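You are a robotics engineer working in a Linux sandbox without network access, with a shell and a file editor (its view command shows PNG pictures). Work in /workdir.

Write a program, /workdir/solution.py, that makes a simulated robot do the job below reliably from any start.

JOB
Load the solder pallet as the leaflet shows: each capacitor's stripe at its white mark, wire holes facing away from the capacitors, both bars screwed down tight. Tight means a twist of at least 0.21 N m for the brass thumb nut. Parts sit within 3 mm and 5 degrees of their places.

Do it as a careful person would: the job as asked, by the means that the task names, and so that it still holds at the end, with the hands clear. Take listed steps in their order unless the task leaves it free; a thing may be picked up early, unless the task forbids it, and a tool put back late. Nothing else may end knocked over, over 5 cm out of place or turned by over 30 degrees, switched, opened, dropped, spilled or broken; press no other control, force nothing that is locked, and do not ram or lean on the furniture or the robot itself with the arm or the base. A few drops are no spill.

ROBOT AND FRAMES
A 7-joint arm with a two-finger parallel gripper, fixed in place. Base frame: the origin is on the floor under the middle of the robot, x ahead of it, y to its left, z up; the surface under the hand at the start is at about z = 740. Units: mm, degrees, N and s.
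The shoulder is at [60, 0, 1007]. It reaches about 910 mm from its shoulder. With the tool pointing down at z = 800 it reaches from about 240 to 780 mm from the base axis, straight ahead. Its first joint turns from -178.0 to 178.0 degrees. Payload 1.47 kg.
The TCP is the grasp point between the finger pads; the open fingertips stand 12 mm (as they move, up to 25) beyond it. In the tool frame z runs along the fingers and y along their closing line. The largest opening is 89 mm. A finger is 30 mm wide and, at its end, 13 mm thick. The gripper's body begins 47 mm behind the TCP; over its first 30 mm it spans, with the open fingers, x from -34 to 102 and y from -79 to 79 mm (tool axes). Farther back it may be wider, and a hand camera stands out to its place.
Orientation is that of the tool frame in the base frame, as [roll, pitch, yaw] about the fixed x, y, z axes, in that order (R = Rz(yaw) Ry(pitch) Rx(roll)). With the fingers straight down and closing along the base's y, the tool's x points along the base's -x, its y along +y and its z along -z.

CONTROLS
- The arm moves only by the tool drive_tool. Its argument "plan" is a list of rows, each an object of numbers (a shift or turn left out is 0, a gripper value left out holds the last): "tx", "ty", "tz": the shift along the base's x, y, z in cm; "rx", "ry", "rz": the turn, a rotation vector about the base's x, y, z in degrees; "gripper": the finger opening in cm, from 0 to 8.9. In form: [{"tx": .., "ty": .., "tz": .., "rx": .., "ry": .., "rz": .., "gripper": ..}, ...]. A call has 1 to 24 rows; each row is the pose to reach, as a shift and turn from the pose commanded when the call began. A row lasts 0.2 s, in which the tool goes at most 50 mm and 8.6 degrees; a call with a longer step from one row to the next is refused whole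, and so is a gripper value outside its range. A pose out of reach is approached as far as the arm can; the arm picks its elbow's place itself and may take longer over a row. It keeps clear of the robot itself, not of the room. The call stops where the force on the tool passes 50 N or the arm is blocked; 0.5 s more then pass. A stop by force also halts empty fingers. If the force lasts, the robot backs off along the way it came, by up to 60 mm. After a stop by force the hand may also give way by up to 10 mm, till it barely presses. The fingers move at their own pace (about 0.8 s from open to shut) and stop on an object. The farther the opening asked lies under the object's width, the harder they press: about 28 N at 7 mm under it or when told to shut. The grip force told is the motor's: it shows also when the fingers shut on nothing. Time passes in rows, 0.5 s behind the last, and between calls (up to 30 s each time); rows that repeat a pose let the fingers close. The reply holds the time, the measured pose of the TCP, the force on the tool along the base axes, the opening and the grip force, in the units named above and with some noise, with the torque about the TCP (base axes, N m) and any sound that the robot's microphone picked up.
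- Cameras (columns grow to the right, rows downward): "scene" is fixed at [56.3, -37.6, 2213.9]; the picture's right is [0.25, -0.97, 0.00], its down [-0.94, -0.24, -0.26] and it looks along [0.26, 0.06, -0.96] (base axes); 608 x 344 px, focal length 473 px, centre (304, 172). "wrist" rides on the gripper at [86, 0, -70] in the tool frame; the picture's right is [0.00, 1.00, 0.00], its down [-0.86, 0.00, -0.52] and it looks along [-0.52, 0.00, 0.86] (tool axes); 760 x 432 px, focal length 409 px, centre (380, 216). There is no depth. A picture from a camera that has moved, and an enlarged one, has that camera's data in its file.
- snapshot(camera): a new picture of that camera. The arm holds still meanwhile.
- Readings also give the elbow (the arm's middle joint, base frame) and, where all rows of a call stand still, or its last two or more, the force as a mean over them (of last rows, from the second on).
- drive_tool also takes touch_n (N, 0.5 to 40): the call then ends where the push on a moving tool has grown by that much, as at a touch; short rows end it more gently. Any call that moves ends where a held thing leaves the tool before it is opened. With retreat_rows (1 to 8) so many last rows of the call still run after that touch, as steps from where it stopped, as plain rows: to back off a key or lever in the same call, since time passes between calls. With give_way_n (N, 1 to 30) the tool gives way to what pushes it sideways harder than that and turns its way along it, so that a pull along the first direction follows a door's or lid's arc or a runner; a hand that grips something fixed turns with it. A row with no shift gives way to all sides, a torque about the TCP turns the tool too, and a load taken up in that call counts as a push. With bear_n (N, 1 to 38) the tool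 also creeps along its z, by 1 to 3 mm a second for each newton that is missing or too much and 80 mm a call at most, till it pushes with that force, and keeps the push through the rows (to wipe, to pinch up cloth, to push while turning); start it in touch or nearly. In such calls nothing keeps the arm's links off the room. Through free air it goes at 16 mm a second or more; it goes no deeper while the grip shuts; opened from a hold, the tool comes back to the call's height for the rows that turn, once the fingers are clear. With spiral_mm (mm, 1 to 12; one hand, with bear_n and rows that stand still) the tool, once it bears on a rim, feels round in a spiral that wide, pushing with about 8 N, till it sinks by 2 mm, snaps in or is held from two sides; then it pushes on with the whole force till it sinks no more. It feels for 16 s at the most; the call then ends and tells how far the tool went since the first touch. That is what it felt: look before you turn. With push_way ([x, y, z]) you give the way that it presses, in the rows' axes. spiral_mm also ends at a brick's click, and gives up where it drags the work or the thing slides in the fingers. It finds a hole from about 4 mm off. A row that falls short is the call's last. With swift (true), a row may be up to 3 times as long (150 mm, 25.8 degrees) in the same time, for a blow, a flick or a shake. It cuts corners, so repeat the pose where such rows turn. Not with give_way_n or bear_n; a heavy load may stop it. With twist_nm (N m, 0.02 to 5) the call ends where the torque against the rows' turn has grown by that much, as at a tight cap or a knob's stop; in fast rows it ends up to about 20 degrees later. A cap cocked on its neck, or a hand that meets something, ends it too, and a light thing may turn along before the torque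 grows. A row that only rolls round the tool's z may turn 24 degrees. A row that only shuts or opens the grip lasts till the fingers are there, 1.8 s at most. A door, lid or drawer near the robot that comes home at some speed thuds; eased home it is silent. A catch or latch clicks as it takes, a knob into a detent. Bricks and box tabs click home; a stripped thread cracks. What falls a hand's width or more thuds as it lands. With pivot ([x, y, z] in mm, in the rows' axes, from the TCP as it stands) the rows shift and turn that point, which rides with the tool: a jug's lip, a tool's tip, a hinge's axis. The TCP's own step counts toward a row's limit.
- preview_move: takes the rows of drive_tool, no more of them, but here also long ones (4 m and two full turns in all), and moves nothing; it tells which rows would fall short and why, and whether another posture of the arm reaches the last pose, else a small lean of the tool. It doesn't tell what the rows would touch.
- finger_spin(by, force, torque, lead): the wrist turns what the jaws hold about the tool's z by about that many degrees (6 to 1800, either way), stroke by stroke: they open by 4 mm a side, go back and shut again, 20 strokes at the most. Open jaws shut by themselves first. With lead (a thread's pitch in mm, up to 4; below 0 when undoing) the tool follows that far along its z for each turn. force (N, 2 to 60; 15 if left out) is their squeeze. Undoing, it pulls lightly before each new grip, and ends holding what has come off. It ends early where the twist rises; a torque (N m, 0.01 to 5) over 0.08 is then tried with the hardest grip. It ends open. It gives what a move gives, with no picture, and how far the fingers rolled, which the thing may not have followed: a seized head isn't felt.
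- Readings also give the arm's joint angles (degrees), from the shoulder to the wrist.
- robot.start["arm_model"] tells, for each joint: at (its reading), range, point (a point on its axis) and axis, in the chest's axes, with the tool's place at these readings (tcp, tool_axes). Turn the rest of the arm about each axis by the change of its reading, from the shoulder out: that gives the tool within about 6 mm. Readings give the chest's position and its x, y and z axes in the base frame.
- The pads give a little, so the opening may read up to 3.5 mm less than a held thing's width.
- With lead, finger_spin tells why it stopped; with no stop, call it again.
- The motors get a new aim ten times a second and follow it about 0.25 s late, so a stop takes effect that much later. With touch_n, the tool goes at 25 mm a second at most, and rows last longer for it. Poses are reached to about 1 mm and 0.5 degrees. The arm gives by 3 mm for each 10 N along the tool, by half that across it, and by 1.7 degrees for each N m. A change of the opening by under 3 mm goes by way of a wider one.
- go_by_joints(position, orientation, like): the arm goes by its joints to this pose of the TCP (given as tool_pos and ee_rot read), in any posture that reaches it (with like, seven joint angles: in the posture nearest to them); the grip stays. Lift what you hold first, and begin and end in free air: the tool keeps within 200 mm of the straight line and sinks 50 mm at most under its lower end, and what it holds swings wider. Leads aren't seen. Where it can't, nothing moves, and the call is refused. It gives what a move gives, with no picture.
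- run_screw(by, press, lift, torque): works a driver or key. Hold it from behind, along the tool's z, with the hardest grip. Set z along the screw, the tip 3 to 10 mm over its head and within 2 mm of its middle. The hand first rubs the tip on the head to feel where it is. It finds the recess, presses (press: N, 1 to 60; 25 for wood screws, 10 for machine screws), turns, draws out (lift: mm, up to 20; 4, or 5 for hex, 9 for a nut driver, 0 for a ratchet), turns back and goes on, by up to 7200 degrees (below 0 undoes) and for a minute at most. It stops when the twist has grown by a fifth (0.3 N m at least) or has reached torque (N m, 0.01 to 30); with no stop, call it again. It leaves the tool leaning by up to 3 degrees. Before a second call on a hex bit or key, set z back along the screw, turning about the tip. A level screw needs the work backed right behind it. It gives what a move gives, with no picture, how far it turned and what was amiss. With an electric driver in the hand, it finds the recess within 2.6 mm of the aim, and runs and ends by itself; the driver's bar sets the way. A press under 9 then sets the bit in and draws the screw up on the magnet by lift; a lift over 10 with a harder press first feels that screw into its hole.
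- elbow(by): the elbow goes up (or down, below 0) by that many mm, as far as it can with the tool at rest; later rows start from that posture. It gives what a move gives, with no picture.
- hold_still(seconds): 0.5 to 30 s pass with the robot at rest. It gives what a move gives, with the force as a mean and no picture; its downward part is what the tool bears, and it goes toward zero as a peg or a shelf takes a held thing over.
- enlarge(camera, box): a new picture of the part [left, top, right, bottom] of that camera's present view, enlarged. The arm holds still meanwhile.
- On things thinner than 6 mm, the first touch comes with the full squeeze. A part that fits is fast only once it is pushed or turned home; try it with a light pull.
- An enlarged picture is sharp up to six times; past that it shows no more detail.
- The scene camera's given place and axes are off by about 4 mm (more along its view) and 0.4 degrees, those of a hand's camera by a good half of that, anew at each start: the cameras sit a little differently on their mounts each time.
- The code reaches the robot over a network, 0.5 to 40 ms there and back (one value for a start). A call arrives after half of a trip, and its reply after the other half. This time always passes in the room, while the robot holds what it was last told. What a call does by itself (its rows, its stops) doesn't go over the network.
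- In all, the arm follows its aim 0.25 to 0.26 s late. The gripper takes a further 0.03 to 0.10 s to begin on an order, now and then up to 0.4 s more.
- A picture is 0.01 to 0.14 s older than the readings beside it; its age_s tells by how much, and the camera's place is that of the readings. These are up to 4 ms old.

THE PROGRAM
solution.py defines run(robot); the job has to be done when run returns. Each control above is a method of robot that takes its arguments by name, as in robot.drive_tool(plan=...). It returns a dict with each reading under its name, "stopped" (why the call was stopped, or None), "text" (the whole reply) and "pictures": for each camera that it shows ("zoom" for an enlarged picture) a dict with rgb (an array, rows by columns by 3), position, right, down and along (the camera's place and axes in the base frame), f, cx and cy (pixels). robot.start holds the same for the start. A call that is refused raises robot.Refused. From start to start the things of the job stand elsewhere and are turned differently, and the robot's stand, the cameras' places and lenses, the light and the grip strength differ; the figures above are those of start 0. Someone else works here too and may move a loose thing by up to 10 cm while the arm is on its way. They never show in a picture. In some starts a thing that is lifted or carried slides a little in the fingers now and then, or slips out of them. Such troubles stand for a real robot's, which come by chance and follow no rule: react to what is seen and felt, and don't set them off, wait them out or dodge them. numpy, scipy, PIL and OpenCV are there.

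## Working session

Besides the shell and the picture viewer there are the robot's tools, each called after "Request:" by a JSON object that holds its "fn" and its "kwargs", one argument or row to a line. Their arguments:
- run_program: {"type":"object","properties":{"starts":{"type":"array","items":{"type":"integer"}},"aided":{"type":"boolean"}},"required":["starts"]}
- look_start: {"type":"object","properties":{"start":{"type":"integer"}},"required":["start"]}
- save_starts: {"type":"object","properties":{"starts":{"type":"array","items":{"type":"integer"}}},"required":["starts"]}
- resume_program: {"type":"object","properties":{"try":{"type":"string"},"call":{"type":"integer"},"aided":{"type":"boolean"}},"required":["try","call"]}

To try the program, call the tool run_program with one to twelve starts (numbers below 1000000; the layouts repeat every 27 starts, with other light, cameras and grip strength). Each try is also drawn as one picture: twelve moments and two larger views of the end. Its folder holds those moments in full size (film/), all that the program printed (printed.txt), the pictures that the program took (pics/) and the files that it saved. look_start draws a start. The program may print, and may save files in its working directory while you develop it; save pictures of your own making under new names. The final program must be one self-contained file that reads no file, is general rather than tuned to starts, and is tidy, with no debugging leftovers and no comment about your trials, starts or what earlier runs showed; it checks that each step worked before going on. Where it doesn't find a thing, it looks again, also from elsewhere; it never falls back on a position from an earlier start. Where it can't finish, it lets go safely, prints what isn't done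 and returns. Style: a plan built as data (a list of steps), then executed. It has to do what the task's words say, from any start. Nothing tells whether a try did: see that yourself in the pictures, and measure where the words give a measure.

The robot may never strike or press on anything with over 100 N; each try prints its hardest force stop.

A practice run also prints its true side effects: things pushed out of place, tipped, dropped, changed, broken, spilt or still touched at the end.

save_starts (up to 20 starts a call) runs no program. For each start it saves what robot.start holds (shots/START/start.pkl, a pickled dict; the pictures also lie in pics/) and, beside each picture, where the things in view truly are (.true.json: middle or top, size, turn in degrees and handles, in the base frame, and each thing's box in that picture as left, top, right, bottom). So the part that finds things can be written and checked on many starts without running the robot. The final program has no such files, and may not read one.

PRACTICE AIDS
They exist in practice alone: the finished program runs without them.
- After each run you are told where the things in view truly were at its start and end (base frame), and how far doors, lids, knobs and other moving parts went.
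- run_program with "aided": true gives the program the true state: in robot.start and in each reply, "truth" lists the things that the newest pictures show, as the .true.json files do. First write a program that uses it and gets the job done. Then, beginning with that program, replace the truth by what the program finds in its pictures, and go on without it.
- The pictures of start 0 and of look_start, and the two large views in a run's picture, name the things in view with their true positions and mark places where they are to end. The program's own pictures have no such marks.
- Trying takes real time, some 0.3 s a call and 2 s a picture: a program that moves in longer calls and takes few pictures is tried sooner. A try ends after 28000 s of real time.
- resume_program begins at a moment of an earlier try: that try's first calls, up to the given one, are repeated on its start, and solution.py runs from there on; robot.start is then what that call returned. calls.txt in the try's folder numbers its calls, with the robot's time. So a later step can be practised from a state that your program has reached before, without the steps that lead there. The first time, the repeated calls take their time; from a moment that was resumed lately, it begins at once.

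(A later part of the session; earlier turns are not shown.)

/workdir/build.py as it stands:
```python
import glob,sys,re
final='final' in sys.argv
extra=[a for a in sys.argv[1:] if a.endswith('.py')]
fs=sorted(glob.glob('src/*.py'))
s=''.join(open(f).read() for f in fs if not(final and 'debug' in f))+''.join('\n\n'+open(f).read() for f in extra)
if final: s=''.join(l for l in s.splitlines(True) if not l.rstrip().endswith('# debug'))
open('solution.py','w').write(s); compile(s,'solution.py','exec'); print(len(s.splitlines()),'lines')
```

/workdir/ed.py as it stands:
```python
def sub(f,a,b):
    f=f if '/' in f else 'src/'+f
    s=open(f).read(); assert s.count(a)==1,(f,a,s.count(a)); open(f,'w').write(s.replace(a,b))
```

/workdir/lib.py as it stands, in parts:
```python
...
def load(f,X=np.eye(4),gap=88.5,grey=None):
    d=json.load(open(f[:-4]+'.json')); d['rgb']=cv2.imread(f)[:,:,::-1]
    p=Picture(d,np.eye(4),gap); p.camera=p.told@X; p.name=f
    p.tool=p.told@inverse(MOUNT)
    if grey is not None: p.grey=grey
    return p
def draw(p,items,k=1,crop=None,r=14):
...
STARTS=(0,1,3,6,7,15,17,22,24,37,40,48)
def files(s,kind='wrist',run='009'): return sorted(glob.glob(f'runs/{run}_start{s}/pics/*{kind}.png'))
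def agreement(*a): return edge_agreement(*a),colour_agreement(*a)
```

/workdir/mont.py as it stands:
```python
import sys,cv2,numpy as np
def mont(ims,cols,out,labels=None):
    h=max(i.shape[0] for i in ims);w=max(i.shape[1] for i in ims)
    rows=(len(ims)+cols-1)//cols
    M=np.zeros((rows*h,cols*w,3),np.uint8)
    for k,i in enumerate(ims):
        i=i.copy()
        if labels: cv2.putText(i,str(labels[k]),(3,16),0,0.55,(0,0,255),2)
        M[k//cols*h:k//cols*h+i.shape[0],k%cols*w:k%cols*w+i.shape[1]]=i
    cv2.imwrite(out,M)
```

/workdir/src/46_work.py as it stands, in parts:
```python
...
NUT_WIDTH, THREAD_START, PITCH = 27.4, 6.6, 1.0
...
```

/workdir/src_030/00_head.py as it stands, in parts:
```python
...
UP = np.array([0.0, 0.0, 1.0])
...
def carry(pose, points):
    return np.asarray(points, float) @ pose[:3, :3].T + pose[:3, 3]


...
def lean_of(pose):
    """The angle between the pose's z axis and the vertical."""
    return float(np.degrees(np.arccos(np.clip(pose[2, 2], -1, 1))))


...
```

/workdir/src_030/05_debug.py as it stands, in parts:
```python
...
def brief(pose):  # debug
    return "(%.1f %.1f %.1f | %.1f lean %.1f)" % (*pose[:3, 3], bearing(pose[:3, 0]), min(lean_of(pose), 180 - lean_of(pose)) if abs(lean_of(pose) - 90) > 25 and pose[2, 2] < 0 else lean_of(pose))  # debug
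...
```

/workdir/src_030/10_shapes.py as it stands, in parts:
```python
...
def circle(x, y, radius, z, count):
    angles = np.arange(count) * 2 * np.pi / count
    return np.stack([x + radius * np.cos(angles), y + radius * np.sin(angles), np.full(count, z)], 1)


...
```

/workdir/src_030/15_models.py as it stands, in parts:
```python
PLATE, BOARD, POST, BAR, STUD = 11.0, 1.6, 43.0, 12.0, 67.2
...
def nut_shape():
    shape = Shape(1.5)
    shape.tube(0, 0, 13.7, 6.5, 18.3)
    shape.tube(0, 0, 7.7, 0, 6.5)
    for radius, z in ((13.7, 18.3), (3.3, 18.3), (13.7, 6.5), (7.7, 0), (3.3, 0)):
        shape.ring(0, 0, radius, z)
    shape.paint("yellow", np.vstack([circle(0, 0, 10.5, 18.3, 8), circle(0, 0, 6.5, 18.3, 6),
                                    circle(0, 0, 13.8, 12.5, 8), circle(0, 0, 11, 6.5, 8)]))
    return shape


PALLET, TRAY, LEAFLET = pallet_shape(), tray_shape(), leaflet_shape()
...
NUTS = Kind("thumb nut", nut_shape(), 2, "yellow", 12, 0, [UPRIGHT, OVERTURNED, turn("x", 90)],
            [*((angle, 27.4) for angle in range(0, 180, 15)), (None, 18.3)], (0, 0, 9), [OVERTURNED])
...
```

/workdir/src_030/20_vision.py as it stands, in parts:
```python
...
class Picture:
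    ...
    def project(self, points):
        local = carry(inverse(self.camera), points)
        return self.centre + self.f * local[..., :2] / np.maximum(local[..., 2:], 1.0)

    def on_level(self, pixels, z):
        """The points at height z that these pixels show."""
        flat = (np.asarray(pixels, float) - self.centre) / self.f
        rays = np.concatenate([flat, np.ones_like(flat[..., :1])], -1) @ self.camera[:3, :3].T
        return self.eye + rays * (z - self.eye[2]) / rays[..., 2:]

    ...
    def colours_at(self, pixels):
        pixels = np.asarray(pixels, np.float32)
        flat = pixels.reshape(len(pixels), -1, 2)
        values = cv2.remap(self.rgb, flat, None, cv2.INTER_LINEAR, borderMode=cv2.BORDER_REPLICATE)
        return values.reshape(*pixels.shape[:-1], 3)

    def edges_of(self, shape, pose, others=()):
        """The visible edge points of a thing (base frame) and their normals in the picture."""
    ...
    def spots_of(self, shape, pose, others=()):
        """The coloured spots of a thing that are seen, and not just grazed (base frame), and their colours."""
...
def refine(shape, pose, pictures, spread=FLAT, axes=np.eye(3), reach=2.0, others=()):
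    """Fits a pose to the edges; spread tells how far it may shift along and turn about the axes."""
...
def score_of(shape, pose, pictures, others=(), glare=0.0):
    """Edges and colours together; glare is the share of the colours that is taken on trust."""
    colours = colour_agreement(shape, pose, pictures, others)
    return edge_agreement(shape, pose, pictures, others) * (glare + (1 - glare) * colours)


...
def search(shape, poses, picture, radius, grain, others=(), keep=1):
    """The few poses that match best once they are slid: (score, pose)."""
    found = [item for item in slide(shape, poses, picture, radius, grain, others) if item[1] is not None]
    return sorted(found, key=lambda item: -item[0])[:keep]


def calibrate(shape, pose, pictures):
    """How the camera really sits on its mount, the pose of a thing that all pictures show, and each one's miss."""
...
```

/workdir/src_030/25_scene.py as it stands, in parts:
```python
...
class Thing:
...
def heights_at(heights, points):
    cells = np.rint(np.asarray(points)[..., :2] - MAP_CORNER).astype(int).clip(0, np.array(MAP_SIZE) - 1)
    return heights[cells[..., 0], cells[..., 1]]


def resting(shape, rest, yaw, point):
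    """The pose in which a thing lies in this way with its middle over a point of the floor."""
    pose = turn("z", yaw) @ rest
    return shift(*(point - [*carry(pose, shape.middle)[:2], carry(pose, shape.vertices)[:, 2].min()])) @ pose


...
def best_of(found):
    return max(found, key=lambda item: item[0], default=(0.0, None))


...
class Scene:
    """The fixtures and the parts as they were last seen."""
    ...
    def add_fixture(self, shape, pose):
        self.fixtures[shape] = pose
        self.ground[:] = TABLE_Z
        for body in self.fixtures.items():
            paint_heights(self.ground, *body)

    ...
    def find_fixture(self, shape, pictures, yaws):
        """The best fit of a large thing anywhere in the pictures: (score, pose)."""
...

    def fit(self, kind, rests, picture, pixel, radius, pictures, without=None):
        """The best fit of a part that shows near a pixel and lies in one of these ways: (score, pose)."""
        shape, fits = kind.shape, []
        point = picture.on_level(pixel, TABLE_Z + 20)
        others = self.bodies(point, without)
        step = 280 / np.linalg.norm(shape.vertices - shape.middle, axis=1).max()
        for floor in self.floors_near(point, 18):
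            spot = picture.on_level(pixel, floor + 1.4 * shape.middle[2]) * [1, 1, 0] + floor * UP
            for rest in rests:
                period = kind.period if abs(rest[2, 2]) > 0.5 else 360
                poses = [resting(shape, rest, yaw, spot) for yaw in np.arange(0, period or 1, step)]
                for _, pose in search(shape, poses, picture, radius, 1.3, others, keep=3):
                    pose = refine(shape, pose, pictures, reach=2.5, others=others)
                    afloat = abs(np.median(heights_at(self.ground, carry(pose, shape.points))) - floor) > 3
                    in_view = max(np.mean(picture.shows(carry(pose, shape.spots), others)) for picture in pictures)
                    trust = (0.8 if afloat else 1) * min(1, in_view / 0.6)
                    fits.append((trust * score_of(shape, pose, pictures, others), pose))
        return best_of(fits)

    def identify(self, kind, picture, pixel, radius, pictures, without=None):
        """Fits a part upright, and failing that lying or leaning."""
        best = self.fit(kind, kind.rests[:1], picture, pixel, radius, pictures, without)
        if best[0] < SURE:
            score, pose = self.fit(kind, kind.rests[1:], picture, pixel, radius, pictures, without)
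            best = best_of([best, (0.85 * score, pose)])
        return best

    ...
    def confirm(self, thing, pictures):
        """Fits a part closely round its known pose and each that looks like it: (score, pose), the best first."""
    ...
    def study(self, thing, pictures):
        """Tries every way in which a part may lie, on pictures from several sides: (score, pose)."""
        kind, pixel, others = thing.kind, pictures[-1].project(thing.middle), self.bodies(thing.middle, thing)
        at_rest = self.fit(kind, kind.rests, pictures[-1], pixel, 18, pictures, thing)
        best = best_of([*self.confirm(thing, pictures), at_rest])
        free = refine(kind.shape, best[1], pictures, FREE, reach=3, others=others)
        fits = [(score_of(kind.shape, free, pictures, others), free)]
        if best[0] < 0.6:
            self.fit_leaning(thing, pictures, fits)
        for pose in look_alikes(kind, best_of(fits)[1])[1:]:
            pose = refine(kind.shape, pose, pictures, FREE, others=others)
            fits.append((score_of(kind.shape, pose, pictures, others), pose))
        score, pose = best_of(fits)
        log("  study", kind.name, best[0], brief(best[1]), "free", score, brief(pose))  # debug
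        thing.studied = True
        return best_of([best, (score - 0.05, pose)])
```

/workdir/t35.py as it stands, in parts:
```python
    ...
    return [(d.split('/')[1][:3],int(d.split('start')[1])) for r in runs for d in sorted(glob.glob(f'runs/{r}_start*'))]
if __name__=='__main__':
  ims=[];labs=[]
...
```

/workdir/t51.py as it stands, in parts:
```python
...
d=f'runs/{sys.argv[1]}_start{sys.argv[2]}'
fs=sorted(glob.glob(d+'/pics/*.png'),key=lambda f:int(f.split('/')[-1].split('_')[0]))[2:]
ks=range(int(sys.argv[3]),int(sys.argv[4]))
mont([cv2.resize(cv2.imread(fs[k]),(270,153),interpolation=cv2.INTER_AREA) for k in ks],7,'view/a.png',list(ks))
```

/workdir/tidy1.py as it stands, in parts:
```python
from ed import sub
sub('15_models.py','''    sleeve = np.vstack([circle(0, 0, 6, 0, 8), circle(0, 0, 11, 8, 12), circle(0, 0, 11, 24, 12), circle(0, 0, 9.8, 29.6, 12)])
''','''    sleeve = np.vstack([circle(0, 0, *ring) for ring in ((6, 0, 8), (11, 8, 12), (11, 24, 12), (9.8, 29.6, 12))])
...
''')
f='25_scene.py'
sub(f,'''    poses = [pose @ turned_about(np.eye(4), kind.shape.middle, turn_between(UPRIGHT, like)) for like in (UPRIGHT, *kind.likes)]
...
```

```bash
cd /workdir && export OMP_NUM_THREADS=1 OPENBLAS_NUM_THREADS=1 && cat > t52.py <<'E'
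# set-up for runs without a log
from lib import *
import lib,pickle,os; lib.log=lambda *a:None
def setup2(run,s):
    d=f'runs/{run}_start{s}'; fs=sorted(glob.glob(d+'/pics/*.png'),key=lambda f:int(f.split('/')[-1].split('_')[0]))[2:]
    c=f'/tmp/cal_{run}_{s}.pkl'
    if not os.path.exists(c):
        p=load(fs[0]); p.grey=np.percentile(p.rgb.mean(2),35)*np.array([1.07,1.02,.91])
        _,pal=Scene().find_fixture(PALLET,[p],range(-99,-80,3)); sp,co=p.spots_of(PALLET,pal); grey=np.median(p.colours_at(p.project(sp[co=='grey'])),0)
        ps=[load(f,grey=grey) for f in fs[1:11]]; X,pal,m=calibrate(PALLET,pal,[p for p in ps if len(p.edges_of(PALLET,pal)[0])>250])
        pickle.dump((X,pal,grey),open(c,'wb'))
    X,pal,grey=pickle.load(open(c,'rb'))
    return (lambda k,gap=88.5:load(fs[k],X,gap,grey)),pal
if __name__=='__main__':
    pic,pal=setup2('031',226); ims=[]
    for ks in ((151,152,153),(158,159,160)):
        ps=[pic(k) for k in ks]; sc=Scene(); sc.add_fixture(PALLET,pal)
        z=740 if ks[0]==151 else 740+POST+BAR+THREAD_START
        pt=ps[0].on_level(np.array([385,235]),z+10)
        for rest in NUTS.rests[:2]:
            pose=resting(NUTS.shape,rest,0,pt*[1,1,0]+z*UP)
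            pose=search(NUTS.shape,[pose],ps[0],15,.7)[0][1]; pose=refine(NUTS.shape,pose,ps)
            free=refine(NUTS.shape,pose,ps,(5,5,5,0,0,0),reach=3)
            for q in (pose,free):
                print(ks,rest[2,2],brief(q),np.round([agreement(NUTS.shape,q,[p]) for p in ps],2).tolist(),round(score_of(NUTS.shape,q,ps),2))
            ims+=[cv2.resize(draw(p,[(NUTS.shape,free)],1,25),(300,300)) for p in ps]
    mont(ims,6,'view/a.png')
E
python t52.py
```

```text
(151, 152, 153) 1.0 (625.1 19.9 740.0 | 0.0 lean 0.0) [[0.57, 0.81], [0.23, 0.77], [0.31, 0.76]] 0.29
(151, 152, 153) 1.0 (623.7 17.8 734.2 | 0.0 lean 0.0) [[0.8, 0.82], [0.85, 0.87], [0.75, 0.85]] 0.67
(151, 152, 153) -1.0 (623.5 17.7 758.3 | -0.0 lean 0.0) [[0.79, 0.68], [0.82, 0.77], [0.71, 0.73]] 0.56
(151, 152, 153) -1.0 (623.6 17.8 759.0 | -0.0 lean 0.0) [[0.86, 0.67], [0.89, 0.75], [0.8, 0.72]] 0.61
(158, 159, 160) 1.0 (428.7 219.6 801.6 | -0.0 lean 0.0) [[0.41, 0.91], [0.35, 0.47], [0.36, 0.47]] 0.23
(158, 159, 160) 1.0 (428.8 220.0 801.5 | -0.0 lean 0.0) [[0.42, 0.92], [0.35, 0.47], [0.34, 0.47]] 0.23
(158, 159, 160) -1.0 (427.5 224.3 819.9 | -0.0 lean 0.0) [[0.65, 0.78], [0.44, 0.87], [0.43, 0.89]] 0.43
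(158, 159, 160) -1.0 (427.5 224.0 819.1 | -0.0 lean 0.0) [[0.65, 0.78], [0.43, 0.89], [0.43, 0.89]] 0.43
```

View /workdir/view/a.png

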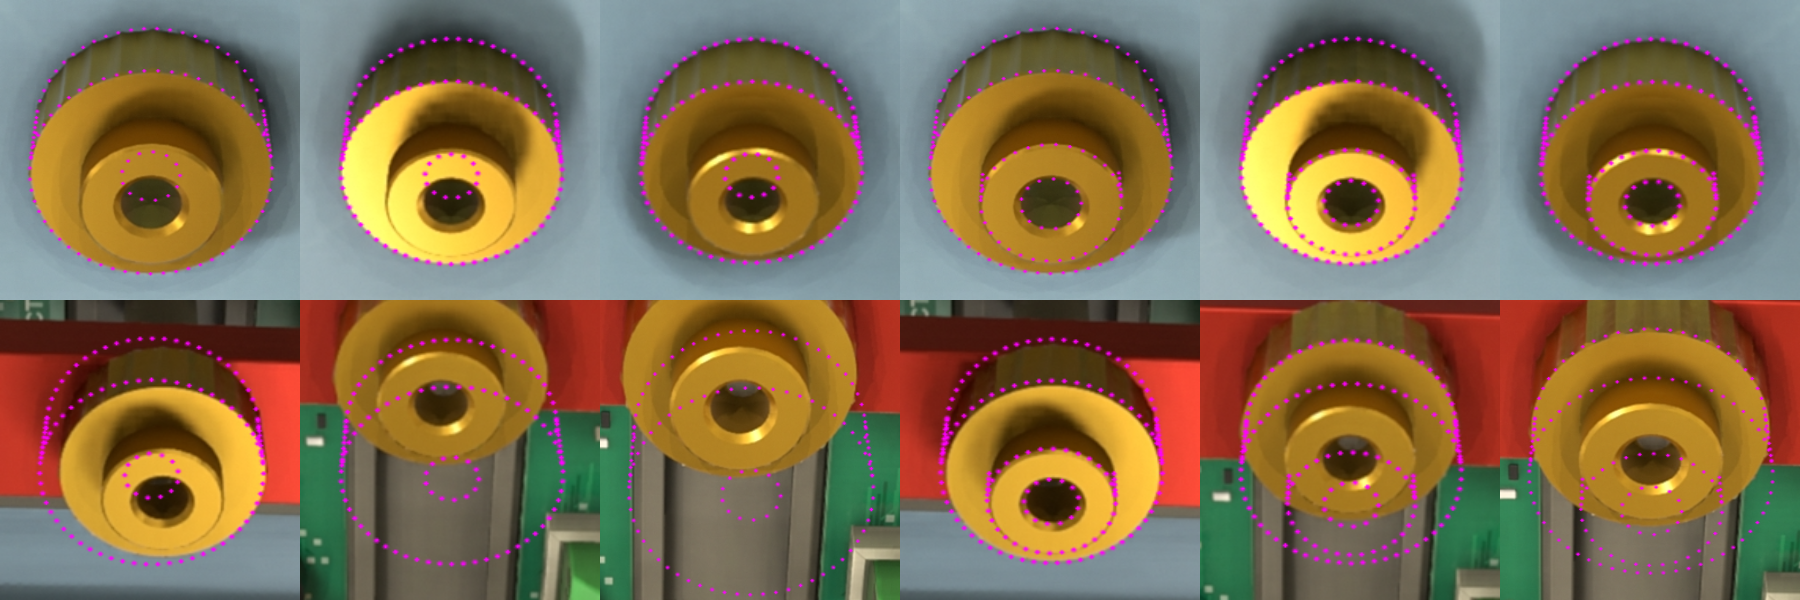

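```bash
cd /workdir && export OMP_NUM_THREADS=1 OPENBLAS_NUM_THREADS=1 && cp -r src src_031 && python - <<'E'
from ed import sub
sub('15_models.py','''circle(0, 0, 13.8, 12.5, 8), circle(0, 0, 11, 6.5, 8)]))''','''circle(0, 0, 13.8, 12.5, 8), circle(0, 0, 11, 6.5, 8), circle(0, 0, 5.7, 0, 8)]))''')
sub('25_scene.py','''    def fit(self, kind, rests,''','''    def share_above_ground(self, shape, pose):
        """How much of a thing would not be sunk in the table or a fixture."""
        points = carry(pose, shape.points)
        return np.mean(points[:, 2] > heights_at(self.ground, points) - 3)

    def fit(self, kind, rests,''')
sub('25_scene.py','''        score, pose = best_of(fits)
        log("  study"''','''        score, pose = best_of((score * self.share_above_ground(kind.shape, pose), pose) for score, pose in fits)
        log("  study"''')
E
cat > t53.py <<'E'
from t52 import *
lib.log=lambda *a:print(*[round(x,2) if isinstance(x,float) else x for x in a])
for s,ks,z in ((226,(151,152,153),740),(226,(162,163,164),740),(222,(152,153,154),740),(222,(157,158,159),740)):
    pic,pal=setup2('031',s); ps=[pic(k) for k in ks]; sc=Scene(); sc.add_fixture(PALLET,pal)
    pt=ps[0].on_level(np.array([385,235]),z+10)
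    _,pose=sc.identify(NUTS,ps[0],np.array([385,235]),16,ps[:1])
    th=Thing(NUTS,pose,.5); sc.things.append(th); print(s,ks,'first',brief(pose),lean_of(pose))
    print([(round(a,2),round(lean_of(b))) for a,b in sc.confirm(th,ps[:1])])
    a,b=sc.study(th,ps); print(' ->',round(a,2),brief(b),lean_of(b))
E
python t53.py; grep -h "  study" runs/02[5-9]_*/log.txt runs/030_*/log.txt | awk '{n=$0; sub(/.*free /,"",n); split(n,a," "); m=$0; sub(/ \(.*/,"",m); k=split(m,b," "); if (a[1]-0.05>b[k] && a[1]>0.3) print}' | cut -c1-150
```

```text
226 (151, 152, 153) first (625.0 19.7 740.0 | 0.0 lean 0.0) 8.537736462515939e-07
[(0.72, 180), (0.47, 0)]
  study thumb nut 0.66 (623.5 17.7 758.3 | -0.0 lean 0.0) free 0.71 (623.7 17.8 759.0 | 0.0 lean 0.1)
 -> 0.66 (623.7 17.8 759.0 | 0.0 lean 0.1) 179.8798262894854
226 (162, 163, 164) first (450.3 -272.5 753.7 | -0.4 lean 90.0) 90.00000003604775
[(0.87, 90), (0.43, 90)]
  study thumb nut 0.66 (450.4 -271.4 753.7 | -0.7 lean 90.0) free 0.7 (450.5 -271.9 753.0 | -1.1 lean 90.0)
 -> 0.66 (450.4 -271.4 753.7 | -0.7 lean 90.0) 90.00000000100214
222 (152, 153, 154) first (534.2 -310.3 740.0 | -0.0 lean 0.0) 1.2074182697257333e-06
[(0.79, 180), (0.47, 0)]
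  study thumb nut 0.79 (531.9 -306.7 758.3 | -0.0 lean 0.0) free 0.79 (531.9 -306.7 758.4 | -0.0 lean 0.3)
 -> 0.79 (531.9 -306.7 758.3 | -0.0 lean 0.0) 179.99999829245272
222 (157, 158, 159) first (456.5 -268.2 753.7 | -29.5 lean 90.0) 89.99999999979026
[(0.69, 90), (0.67, 90)]
  study thumb nut 0.54 (444.2 -289.7 753.7 | -29.7 lean 90.0) free 0.55 (444.2 -289.7 753.9 | -29.8 lean 90.1)
 -> 0.54 (444.2 -289.7 753.7 | -29.7 lean 90.0) 90.00000002338717
  study board 0.48 (577.8 -0.8 751.0 | -90.3 lean 0.0) free 0.85 (577.7 -0.9 755.2 | -89.6 lean 0.2)
  study capacitor 0.29 (584.4 122.0 750.9 | -153.6 lean 90.0) free 0.70 (570.6 148.5 750.2 | 35.4 lean 71.5)
  study terminal block 0.40 (451.1 136.3 746.9 | 86.5 lean 90.0) free 0.86 (471.0 133.3 752.4 | -92.0 lean 90.1)
  study black relay 0.29 (518.0 146.5 740.0 | 86.4 lean 0.0) free 0.81 (518.6 150.3 751.5 | 87.3 lean 44.0)
  study bar 0.69 (527.7 76.6 783.0 | 89.9 lean 0.0) free 0.77 (527.6 76.6 783.6 | 89.9 lean 0.1)
  study thumb nut 0.54 (649.4 49.1 740.0 | -0.0 lean 0.0) free 0.64 (649.7 49.1 740.8 | -0.0 lean 0.4)
  study terminal block 0.35 (378.3 134.5 758.9 | 21.4 lean 90.0) free 0.87 (377.3 136.2 767.9 | 21.5 lean 44.8)
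  study thumb nut 0.63 (426.8 89.0 801.6 | 120.1 lean 0.0) free 0.71 (427.2 88.9 802.2 | 120.1 lean 0.4)
  study capacitor 0.71 (566.2 288.3 763.0 | 74.3 lean 90.0) free 0.78 (566.4 288.3 763.5 | 74.3 lean 90.1)
  study board 0.50 (414.2 -157.2 751.0 | -89.1 lean 0.0) free 0.77 (414.8 -157.1 755.5 | -88.9 lean 0.1)
  study terminal block 0.39 (386.2 -37.2 770.9 | 90.0 lean 0.0) free 0.82 (401.9 -37.5 759.1 | -90.7 lean 61.4)
  study thumb nut 0.36 (655.9 149.5 753.7 | 65.6 lean 90.0) free 0.46 (663.6 152.0 745.9 | 26.5 lean 46.7)
  study black relay 0.13 (590.7 164.9 775.8 | -128.9 lean 90.0) free 0.31 (557.0 206.1 826.3 | 128.9 lean 110.7)
  study capacitor 0.29 (570.4 152.3 750.9 | 32.7 lean 90.0) free 0.45 (570.4 148.6 750.6 | 37.8 lean 72.1)
  study bar 0.70 (527.4 -60.8 783.0 | 90.3 lean 0.0) free 0.79 (527.3 -61.0 783.6 | 90.3 lean 0.3)
  study thumb nut 0.48 (488.7 -315.8 753.7 | 119.9 lean 90.0) free 0.54 (488.8 -315.6 754.3 | 119.7 lean 90.3)
  study capacitor 0.44 (440.1 -263.0 750.9 | 0.3 lean 90.0) free 0.51 (439.4 -262.9 749.7 | -0.1 lean 90.0)
  study terminal block 0.28 (400.1 75.0 770.9 | 90.1 lean 0.0) free 0.37 (400.0 77.2 768.9 | 85.7 lean 29.0)
  study terminal block 0.31 (340.8 53.7 757.9 | 97.3 lean 90.0) free 0.44 (356.6 52.6 755.0 | -90.0 lean 95.4)
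  study terminal block 0.36 (457.7 -264.1 746.9 | -176.0 lean 90.0) free 0.42 (457.7 -281.3 748.9 | -170.5 lean 110.3)
  study terminal block 0.30 (417.2 -66.1 757.9 | -173.3 lean 90.0) free 0.43 (420.3 -59.3 774.2 | -84.1 lean 34.1)
  study terminal block 0.39 (408.1 -67.8 757.9 | 2.1 lean 90.0) free 0.46 (411.9 -71.0 767.2 | 92.0 lean 44.4)
  study terminal block 0.35 (413.3 -70.7 767.2 | 90.2 lean 44.4) free 0.43 (423.4 -57.8 773.2 | 89.7 lean 15.9)
  study terminal block 0.28 (480.5 33.9 757.9 | 113.1 lean 90.0) free 0.41 (472.4 80.0 787.9 | -75.5 lean 55.8)
  study terminal block 0.38 (466.9 78.8 757.9 | 79.7 lean 90.0) free 0.47 (486.7 73.8 763.9 | -96.5 lean 59.1)
  study terminal block 0.45 (471.8 80.6 757.9 | -105.9 lean 90.0) free 0.53 (473.0 86.0 761.8 | -102.4 lean 93.0)
  study terminal block 0.32 (482.1 60.5 763.9 | 0.3 lean 90.0) free 0.38 (462.5 78.3 780.0 | -87.7 lean 25.3)
  study terminal block 0.44 (468.7 67.6 757.9 | -92.9 lean 90.0) free 0.52 (454.3 65.9 762.4 | 78.5 lean 6.0)
  study terminal block 0.39 (457.0 78.1 770.9 | 78.0 lean 0.0) free 0.46 (459.5 77.3 778.5 | -101.8 lean 17.6)
  study terminal block 0.35 (459.4 77.8 779.9 | 78.1 lean 17.6) free 0.43 (479.7 72.8 757.8 | -99.3 lean 72.8)
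  study terminal block 0.44 (461.8 75.1 762.2 | 82.8 lean 107.2) free 0.51 (475.2 75.8 766.7 | -88.6 lean 35.3)
  study terminal block 0.40 (443.7 48.7 770.9 | -104.1 lean 0.0) free 0.49 (441.8 50.0 768.2 | -101.3 lean 14.7)
  study terminal block 0.41 (440.3 45.2 768.2 | -104.5 lean 14.7) free 0.47 (440.3 46.3 768.8 | -103.9 lean 19.2)
  study terminal block 0.35 (447.1 67.6 770.9 | -98.3 lean 0.0) free 0.42 (447.0 66.1 768.6 | -105.4 lean 24.9)
  study thumb nut 0.42 (737.8 1.5 740.0 | -0.0 lean 0.0) free 0.57 (737.8 1.2 741.0 | 120.3 lean 0.4)
  study capacitor 0.29 (524.7 259.8 750.9 | -1.7 lean 90.0) free 0.68 (524.8 246.2 749.8 | -10.2 lean 62.7)
  study blue relay 0.34 (410.8 334.8 752.0 | 8.3 lean 0.0) free 0.83 (410.7 340.9 758.5 | 8.4 lean 13.8)
  study blue relay 0.34 (425.2 320.8 767.8 | 97.8 lean 90.0) free 0.76 (440.3 330.7 757.0 | 21.5 lean 9.4)
  study capacitor 0.44 (570.8 94.8 770.0 | 0.0 lean 0.0) free 0.50 (570.3 95.3 770.4 | 179.8 lean 2.8)
  study thumb nut 0.49 (526.9 -61.7 801.6 | -90.0 lean 0.0) free 0.60 (527.0 -61.7 802.4 | -60.0 lean 0.6)
  study board 0.23 (508.4 -308.9 740.0 | -81.3 lean 0.0) free 0.75 (516.1 -305.1 740.5 | -92.5 lean 0.1)
  study thumb nut 0.50 (488.9 -320.2 753.7 | 122.0 lean 90.0) free 0.63 (488.9 -319.6 754.3 | 120.0 lean 91.4)
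  study board 0.49 (311.9 -114.7 751.0 | -96.3 lean 0.0) free 0.82 (312.4 -114.9 755.3 | -96.4 lean 0.2)
  study terminal block 0.26 (456.7 -72.1 757.9 | -0.8 lean 90.0) free 0.34 (446.4 -78.6 752.8 | -78.0 lean 59.8)
  study terminal block 0.26 (420.8 47.2 751.0 | -88.8 lean 0.0) free 0.33 (424.9 59.5 759.8 | 31.5 lean 83.9)
  study terminal block 0.27 (440.3 45.5 770.9 | 2.6 lean 0.0) free 0.42 (437.4 41.8 765.2 | 2.1 lean 15.1)
  study terminal block 0.33 (332.8 -85.4 770.9 | -173.8 lean 0.0) free 0.41 (335.6 -85.1 766.8 | -177.3 lean 33.2)
  study capacitor 0.29 (565.7 155.4 751.0 | 39.6 lean 90.0) free 0.48 (570.3 148.7 750.0 | 37.7 lean 72.0)
  study black relay 0.32 (524.2 125.8 764.8 | 179.4 lean 90.0) free 0.84 (537.8 142.0 768.9 | -89.5 lean 90.6)
  study bar 0.25 (452.5 -195.4 751.8 | 46.3 lean 90.0) free 0.66 (451.8 -213.9 750.2 | 144.3 lean 10.8)
  study blue relay 0.72 (673.5 394.4 769.6 | 74.1 lean 0.0) free 0.81 (673.2 394.5 770.3 | 74.2 lean 0.1)
  study capacitor 0.28 (524.6 260.2 750.9 | -1.3 lean 90.0) free 0.62 (524.6 246.2 749.5 | -15.4 lean 62.1)
  study thumb nut 0.49 (527.3 -10.7 801.6 | -90.0 lean 0.0) free 0.63 (527.1 -11.1 802.5 | -29.5 lean 0.2)
  study capacitor 0.25 (586.1 126.1 751.0 | -145.9 lean 90.0) free 0.52 (570.3 148.4 750.6 | 37.6 lean 71.3)
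  study black relay 0.46 (384.7 297.2 752.0 | 179.0 lean 0.0) free 0.82 (385.5 302.0 756.9 | -2.1 lean 10.5)
  study capacitor 0.12 (555.6 278.1 782.0 | 0.0 lean 0.0) free 0.64 (552.9 280.9 752.0 | -149.0 lean 1.9)
  study capacitor 0.27 (524.6 217.6 751.0 | -179.4 lean 90.0) free 0.70 (524.9 246.3 749.5 | -11.9 lean 62.8)
```

```bash
cd /workdir && ls && md5sum solution.py final_031.py && diff -r src src_031 | head -80
```

```text
a.txt
b.txt
ba.py
ba2.py
ba3.py
base.py
build.py
cal.pkl
cal2.pkl
caps.pkl
chk.py
col.pkl
d1.py
d2.py
d3.py
dims.py
ed.py
ends.py
final_031.py
g1.py
greens.pkl
lib.py
limes.pkl
ll.py
lv.py
mon.log
mon.sh
mont.py
o0.txt
o1.txt
o2.txt
off.py
pics
rl.py
runs
shots
solution.py
src
src_018
src_019
src_020
src_021
src_026
src_027
src_028
src_028b
src_029
src_030
src_031
start0
survey_before.txt
t1.py
t10.py
t11.py
t12.py
t13.py
t14.py
t15.py
t16.py
t17.py
t18.py
t19.py
t2.py
t20.py
t21.py
t22.py
t23.py
t24.py
t25.py
t26.py
t27.py
t28.py
t29.py
t3.py
t30.py
t31.py
t32.py
t33.py
t34.py
t35.py
t36.py
t37.py
t38.py
t39.py
t4.py
t40.py
t41.py
t42.py
t43.py
t44.py
t45.py
t46.py
t47.py
t48.py
t49.py
t5.py
t50.py
t51.py
t52.py
t53.py
t6.py
t7.py
t8.py
t9.py
tidy1.py
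view
x1.py
x2.py
x3.py
x4.py
x5.py
0b33b0c0a0fc9ce864a3bef333769c60  solution.py
0b33b0c0a0fc9ce864a3bef333769c60  final_031.py
diff -r src/15_models.py src_031/15_models.py
148c148
<                                     circle(0, 0, 13.8, 12.5, 8), circle(0, 0, 11, 6.5, 8), circle(0, 0, 5.7, 0, 8)]))
---
>                                     circle(0, 0, 13.8, 12.5, 8), circle(0, 0, 11, 6.5, 8)]))
diff -r src/25_scene.py src_031/25_scene.py
167,171d166
<     def share_above_ground(self, shape, pose):
<         """How much of a thing would not be sunk in the table or a fixture."""
<         points = carry(pose, shape.points)
<         return np.mean(points[:, 2] > heights_at(self.ground, points) - 3)
< 
343c338
<         score, pose = best_of((score * self.share_above_ground(kind.shape, pose), pose) for score, pose in fits)
---
>         score, pose = best_of(fits)
```

```bash
cd /workdir && export OMP_NUM_THREADS=1 OPENBLAS_NUM_THREADS=1 && python build.py final && python chk.py | grep -v "unused local"; wc -l solution.py; diff solution.py final_031.py; df -h /workdir | tail -1; du -sh runs
```

```text
2122 lines
unused {'run'}
unused methods set()
2122 solution.py
372c372
<                                     circle(0, 0, 13.8, 12.5, 8), circle(0, 0, 11, 6.5, 8), circle(0, 0, 5.7, 0, 8)]))
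---
>                                     circle(0, 0, 13.8, 12.5, 8), circle(0, 0, 11, 6.5, 8)]))
876,880d875
<     def share_above_ground(self, shape, pose):
<         """How much of a thing would not be sunk in the table or a fixture."""
<         points = carry(pose, shape.points)
<         return np.mean(points[:, 2] > heights_at(self.ground, points) - 3)
< 
1048c1043
<         score, pose = best_of((score * self.share_above_ground(kind.shape, pose), pose) for score, pose in fits)
---
>         score, pose = best_of(fits)
/dev/vda        252G  8.6G   73G  11% /
7.1G	runs
```

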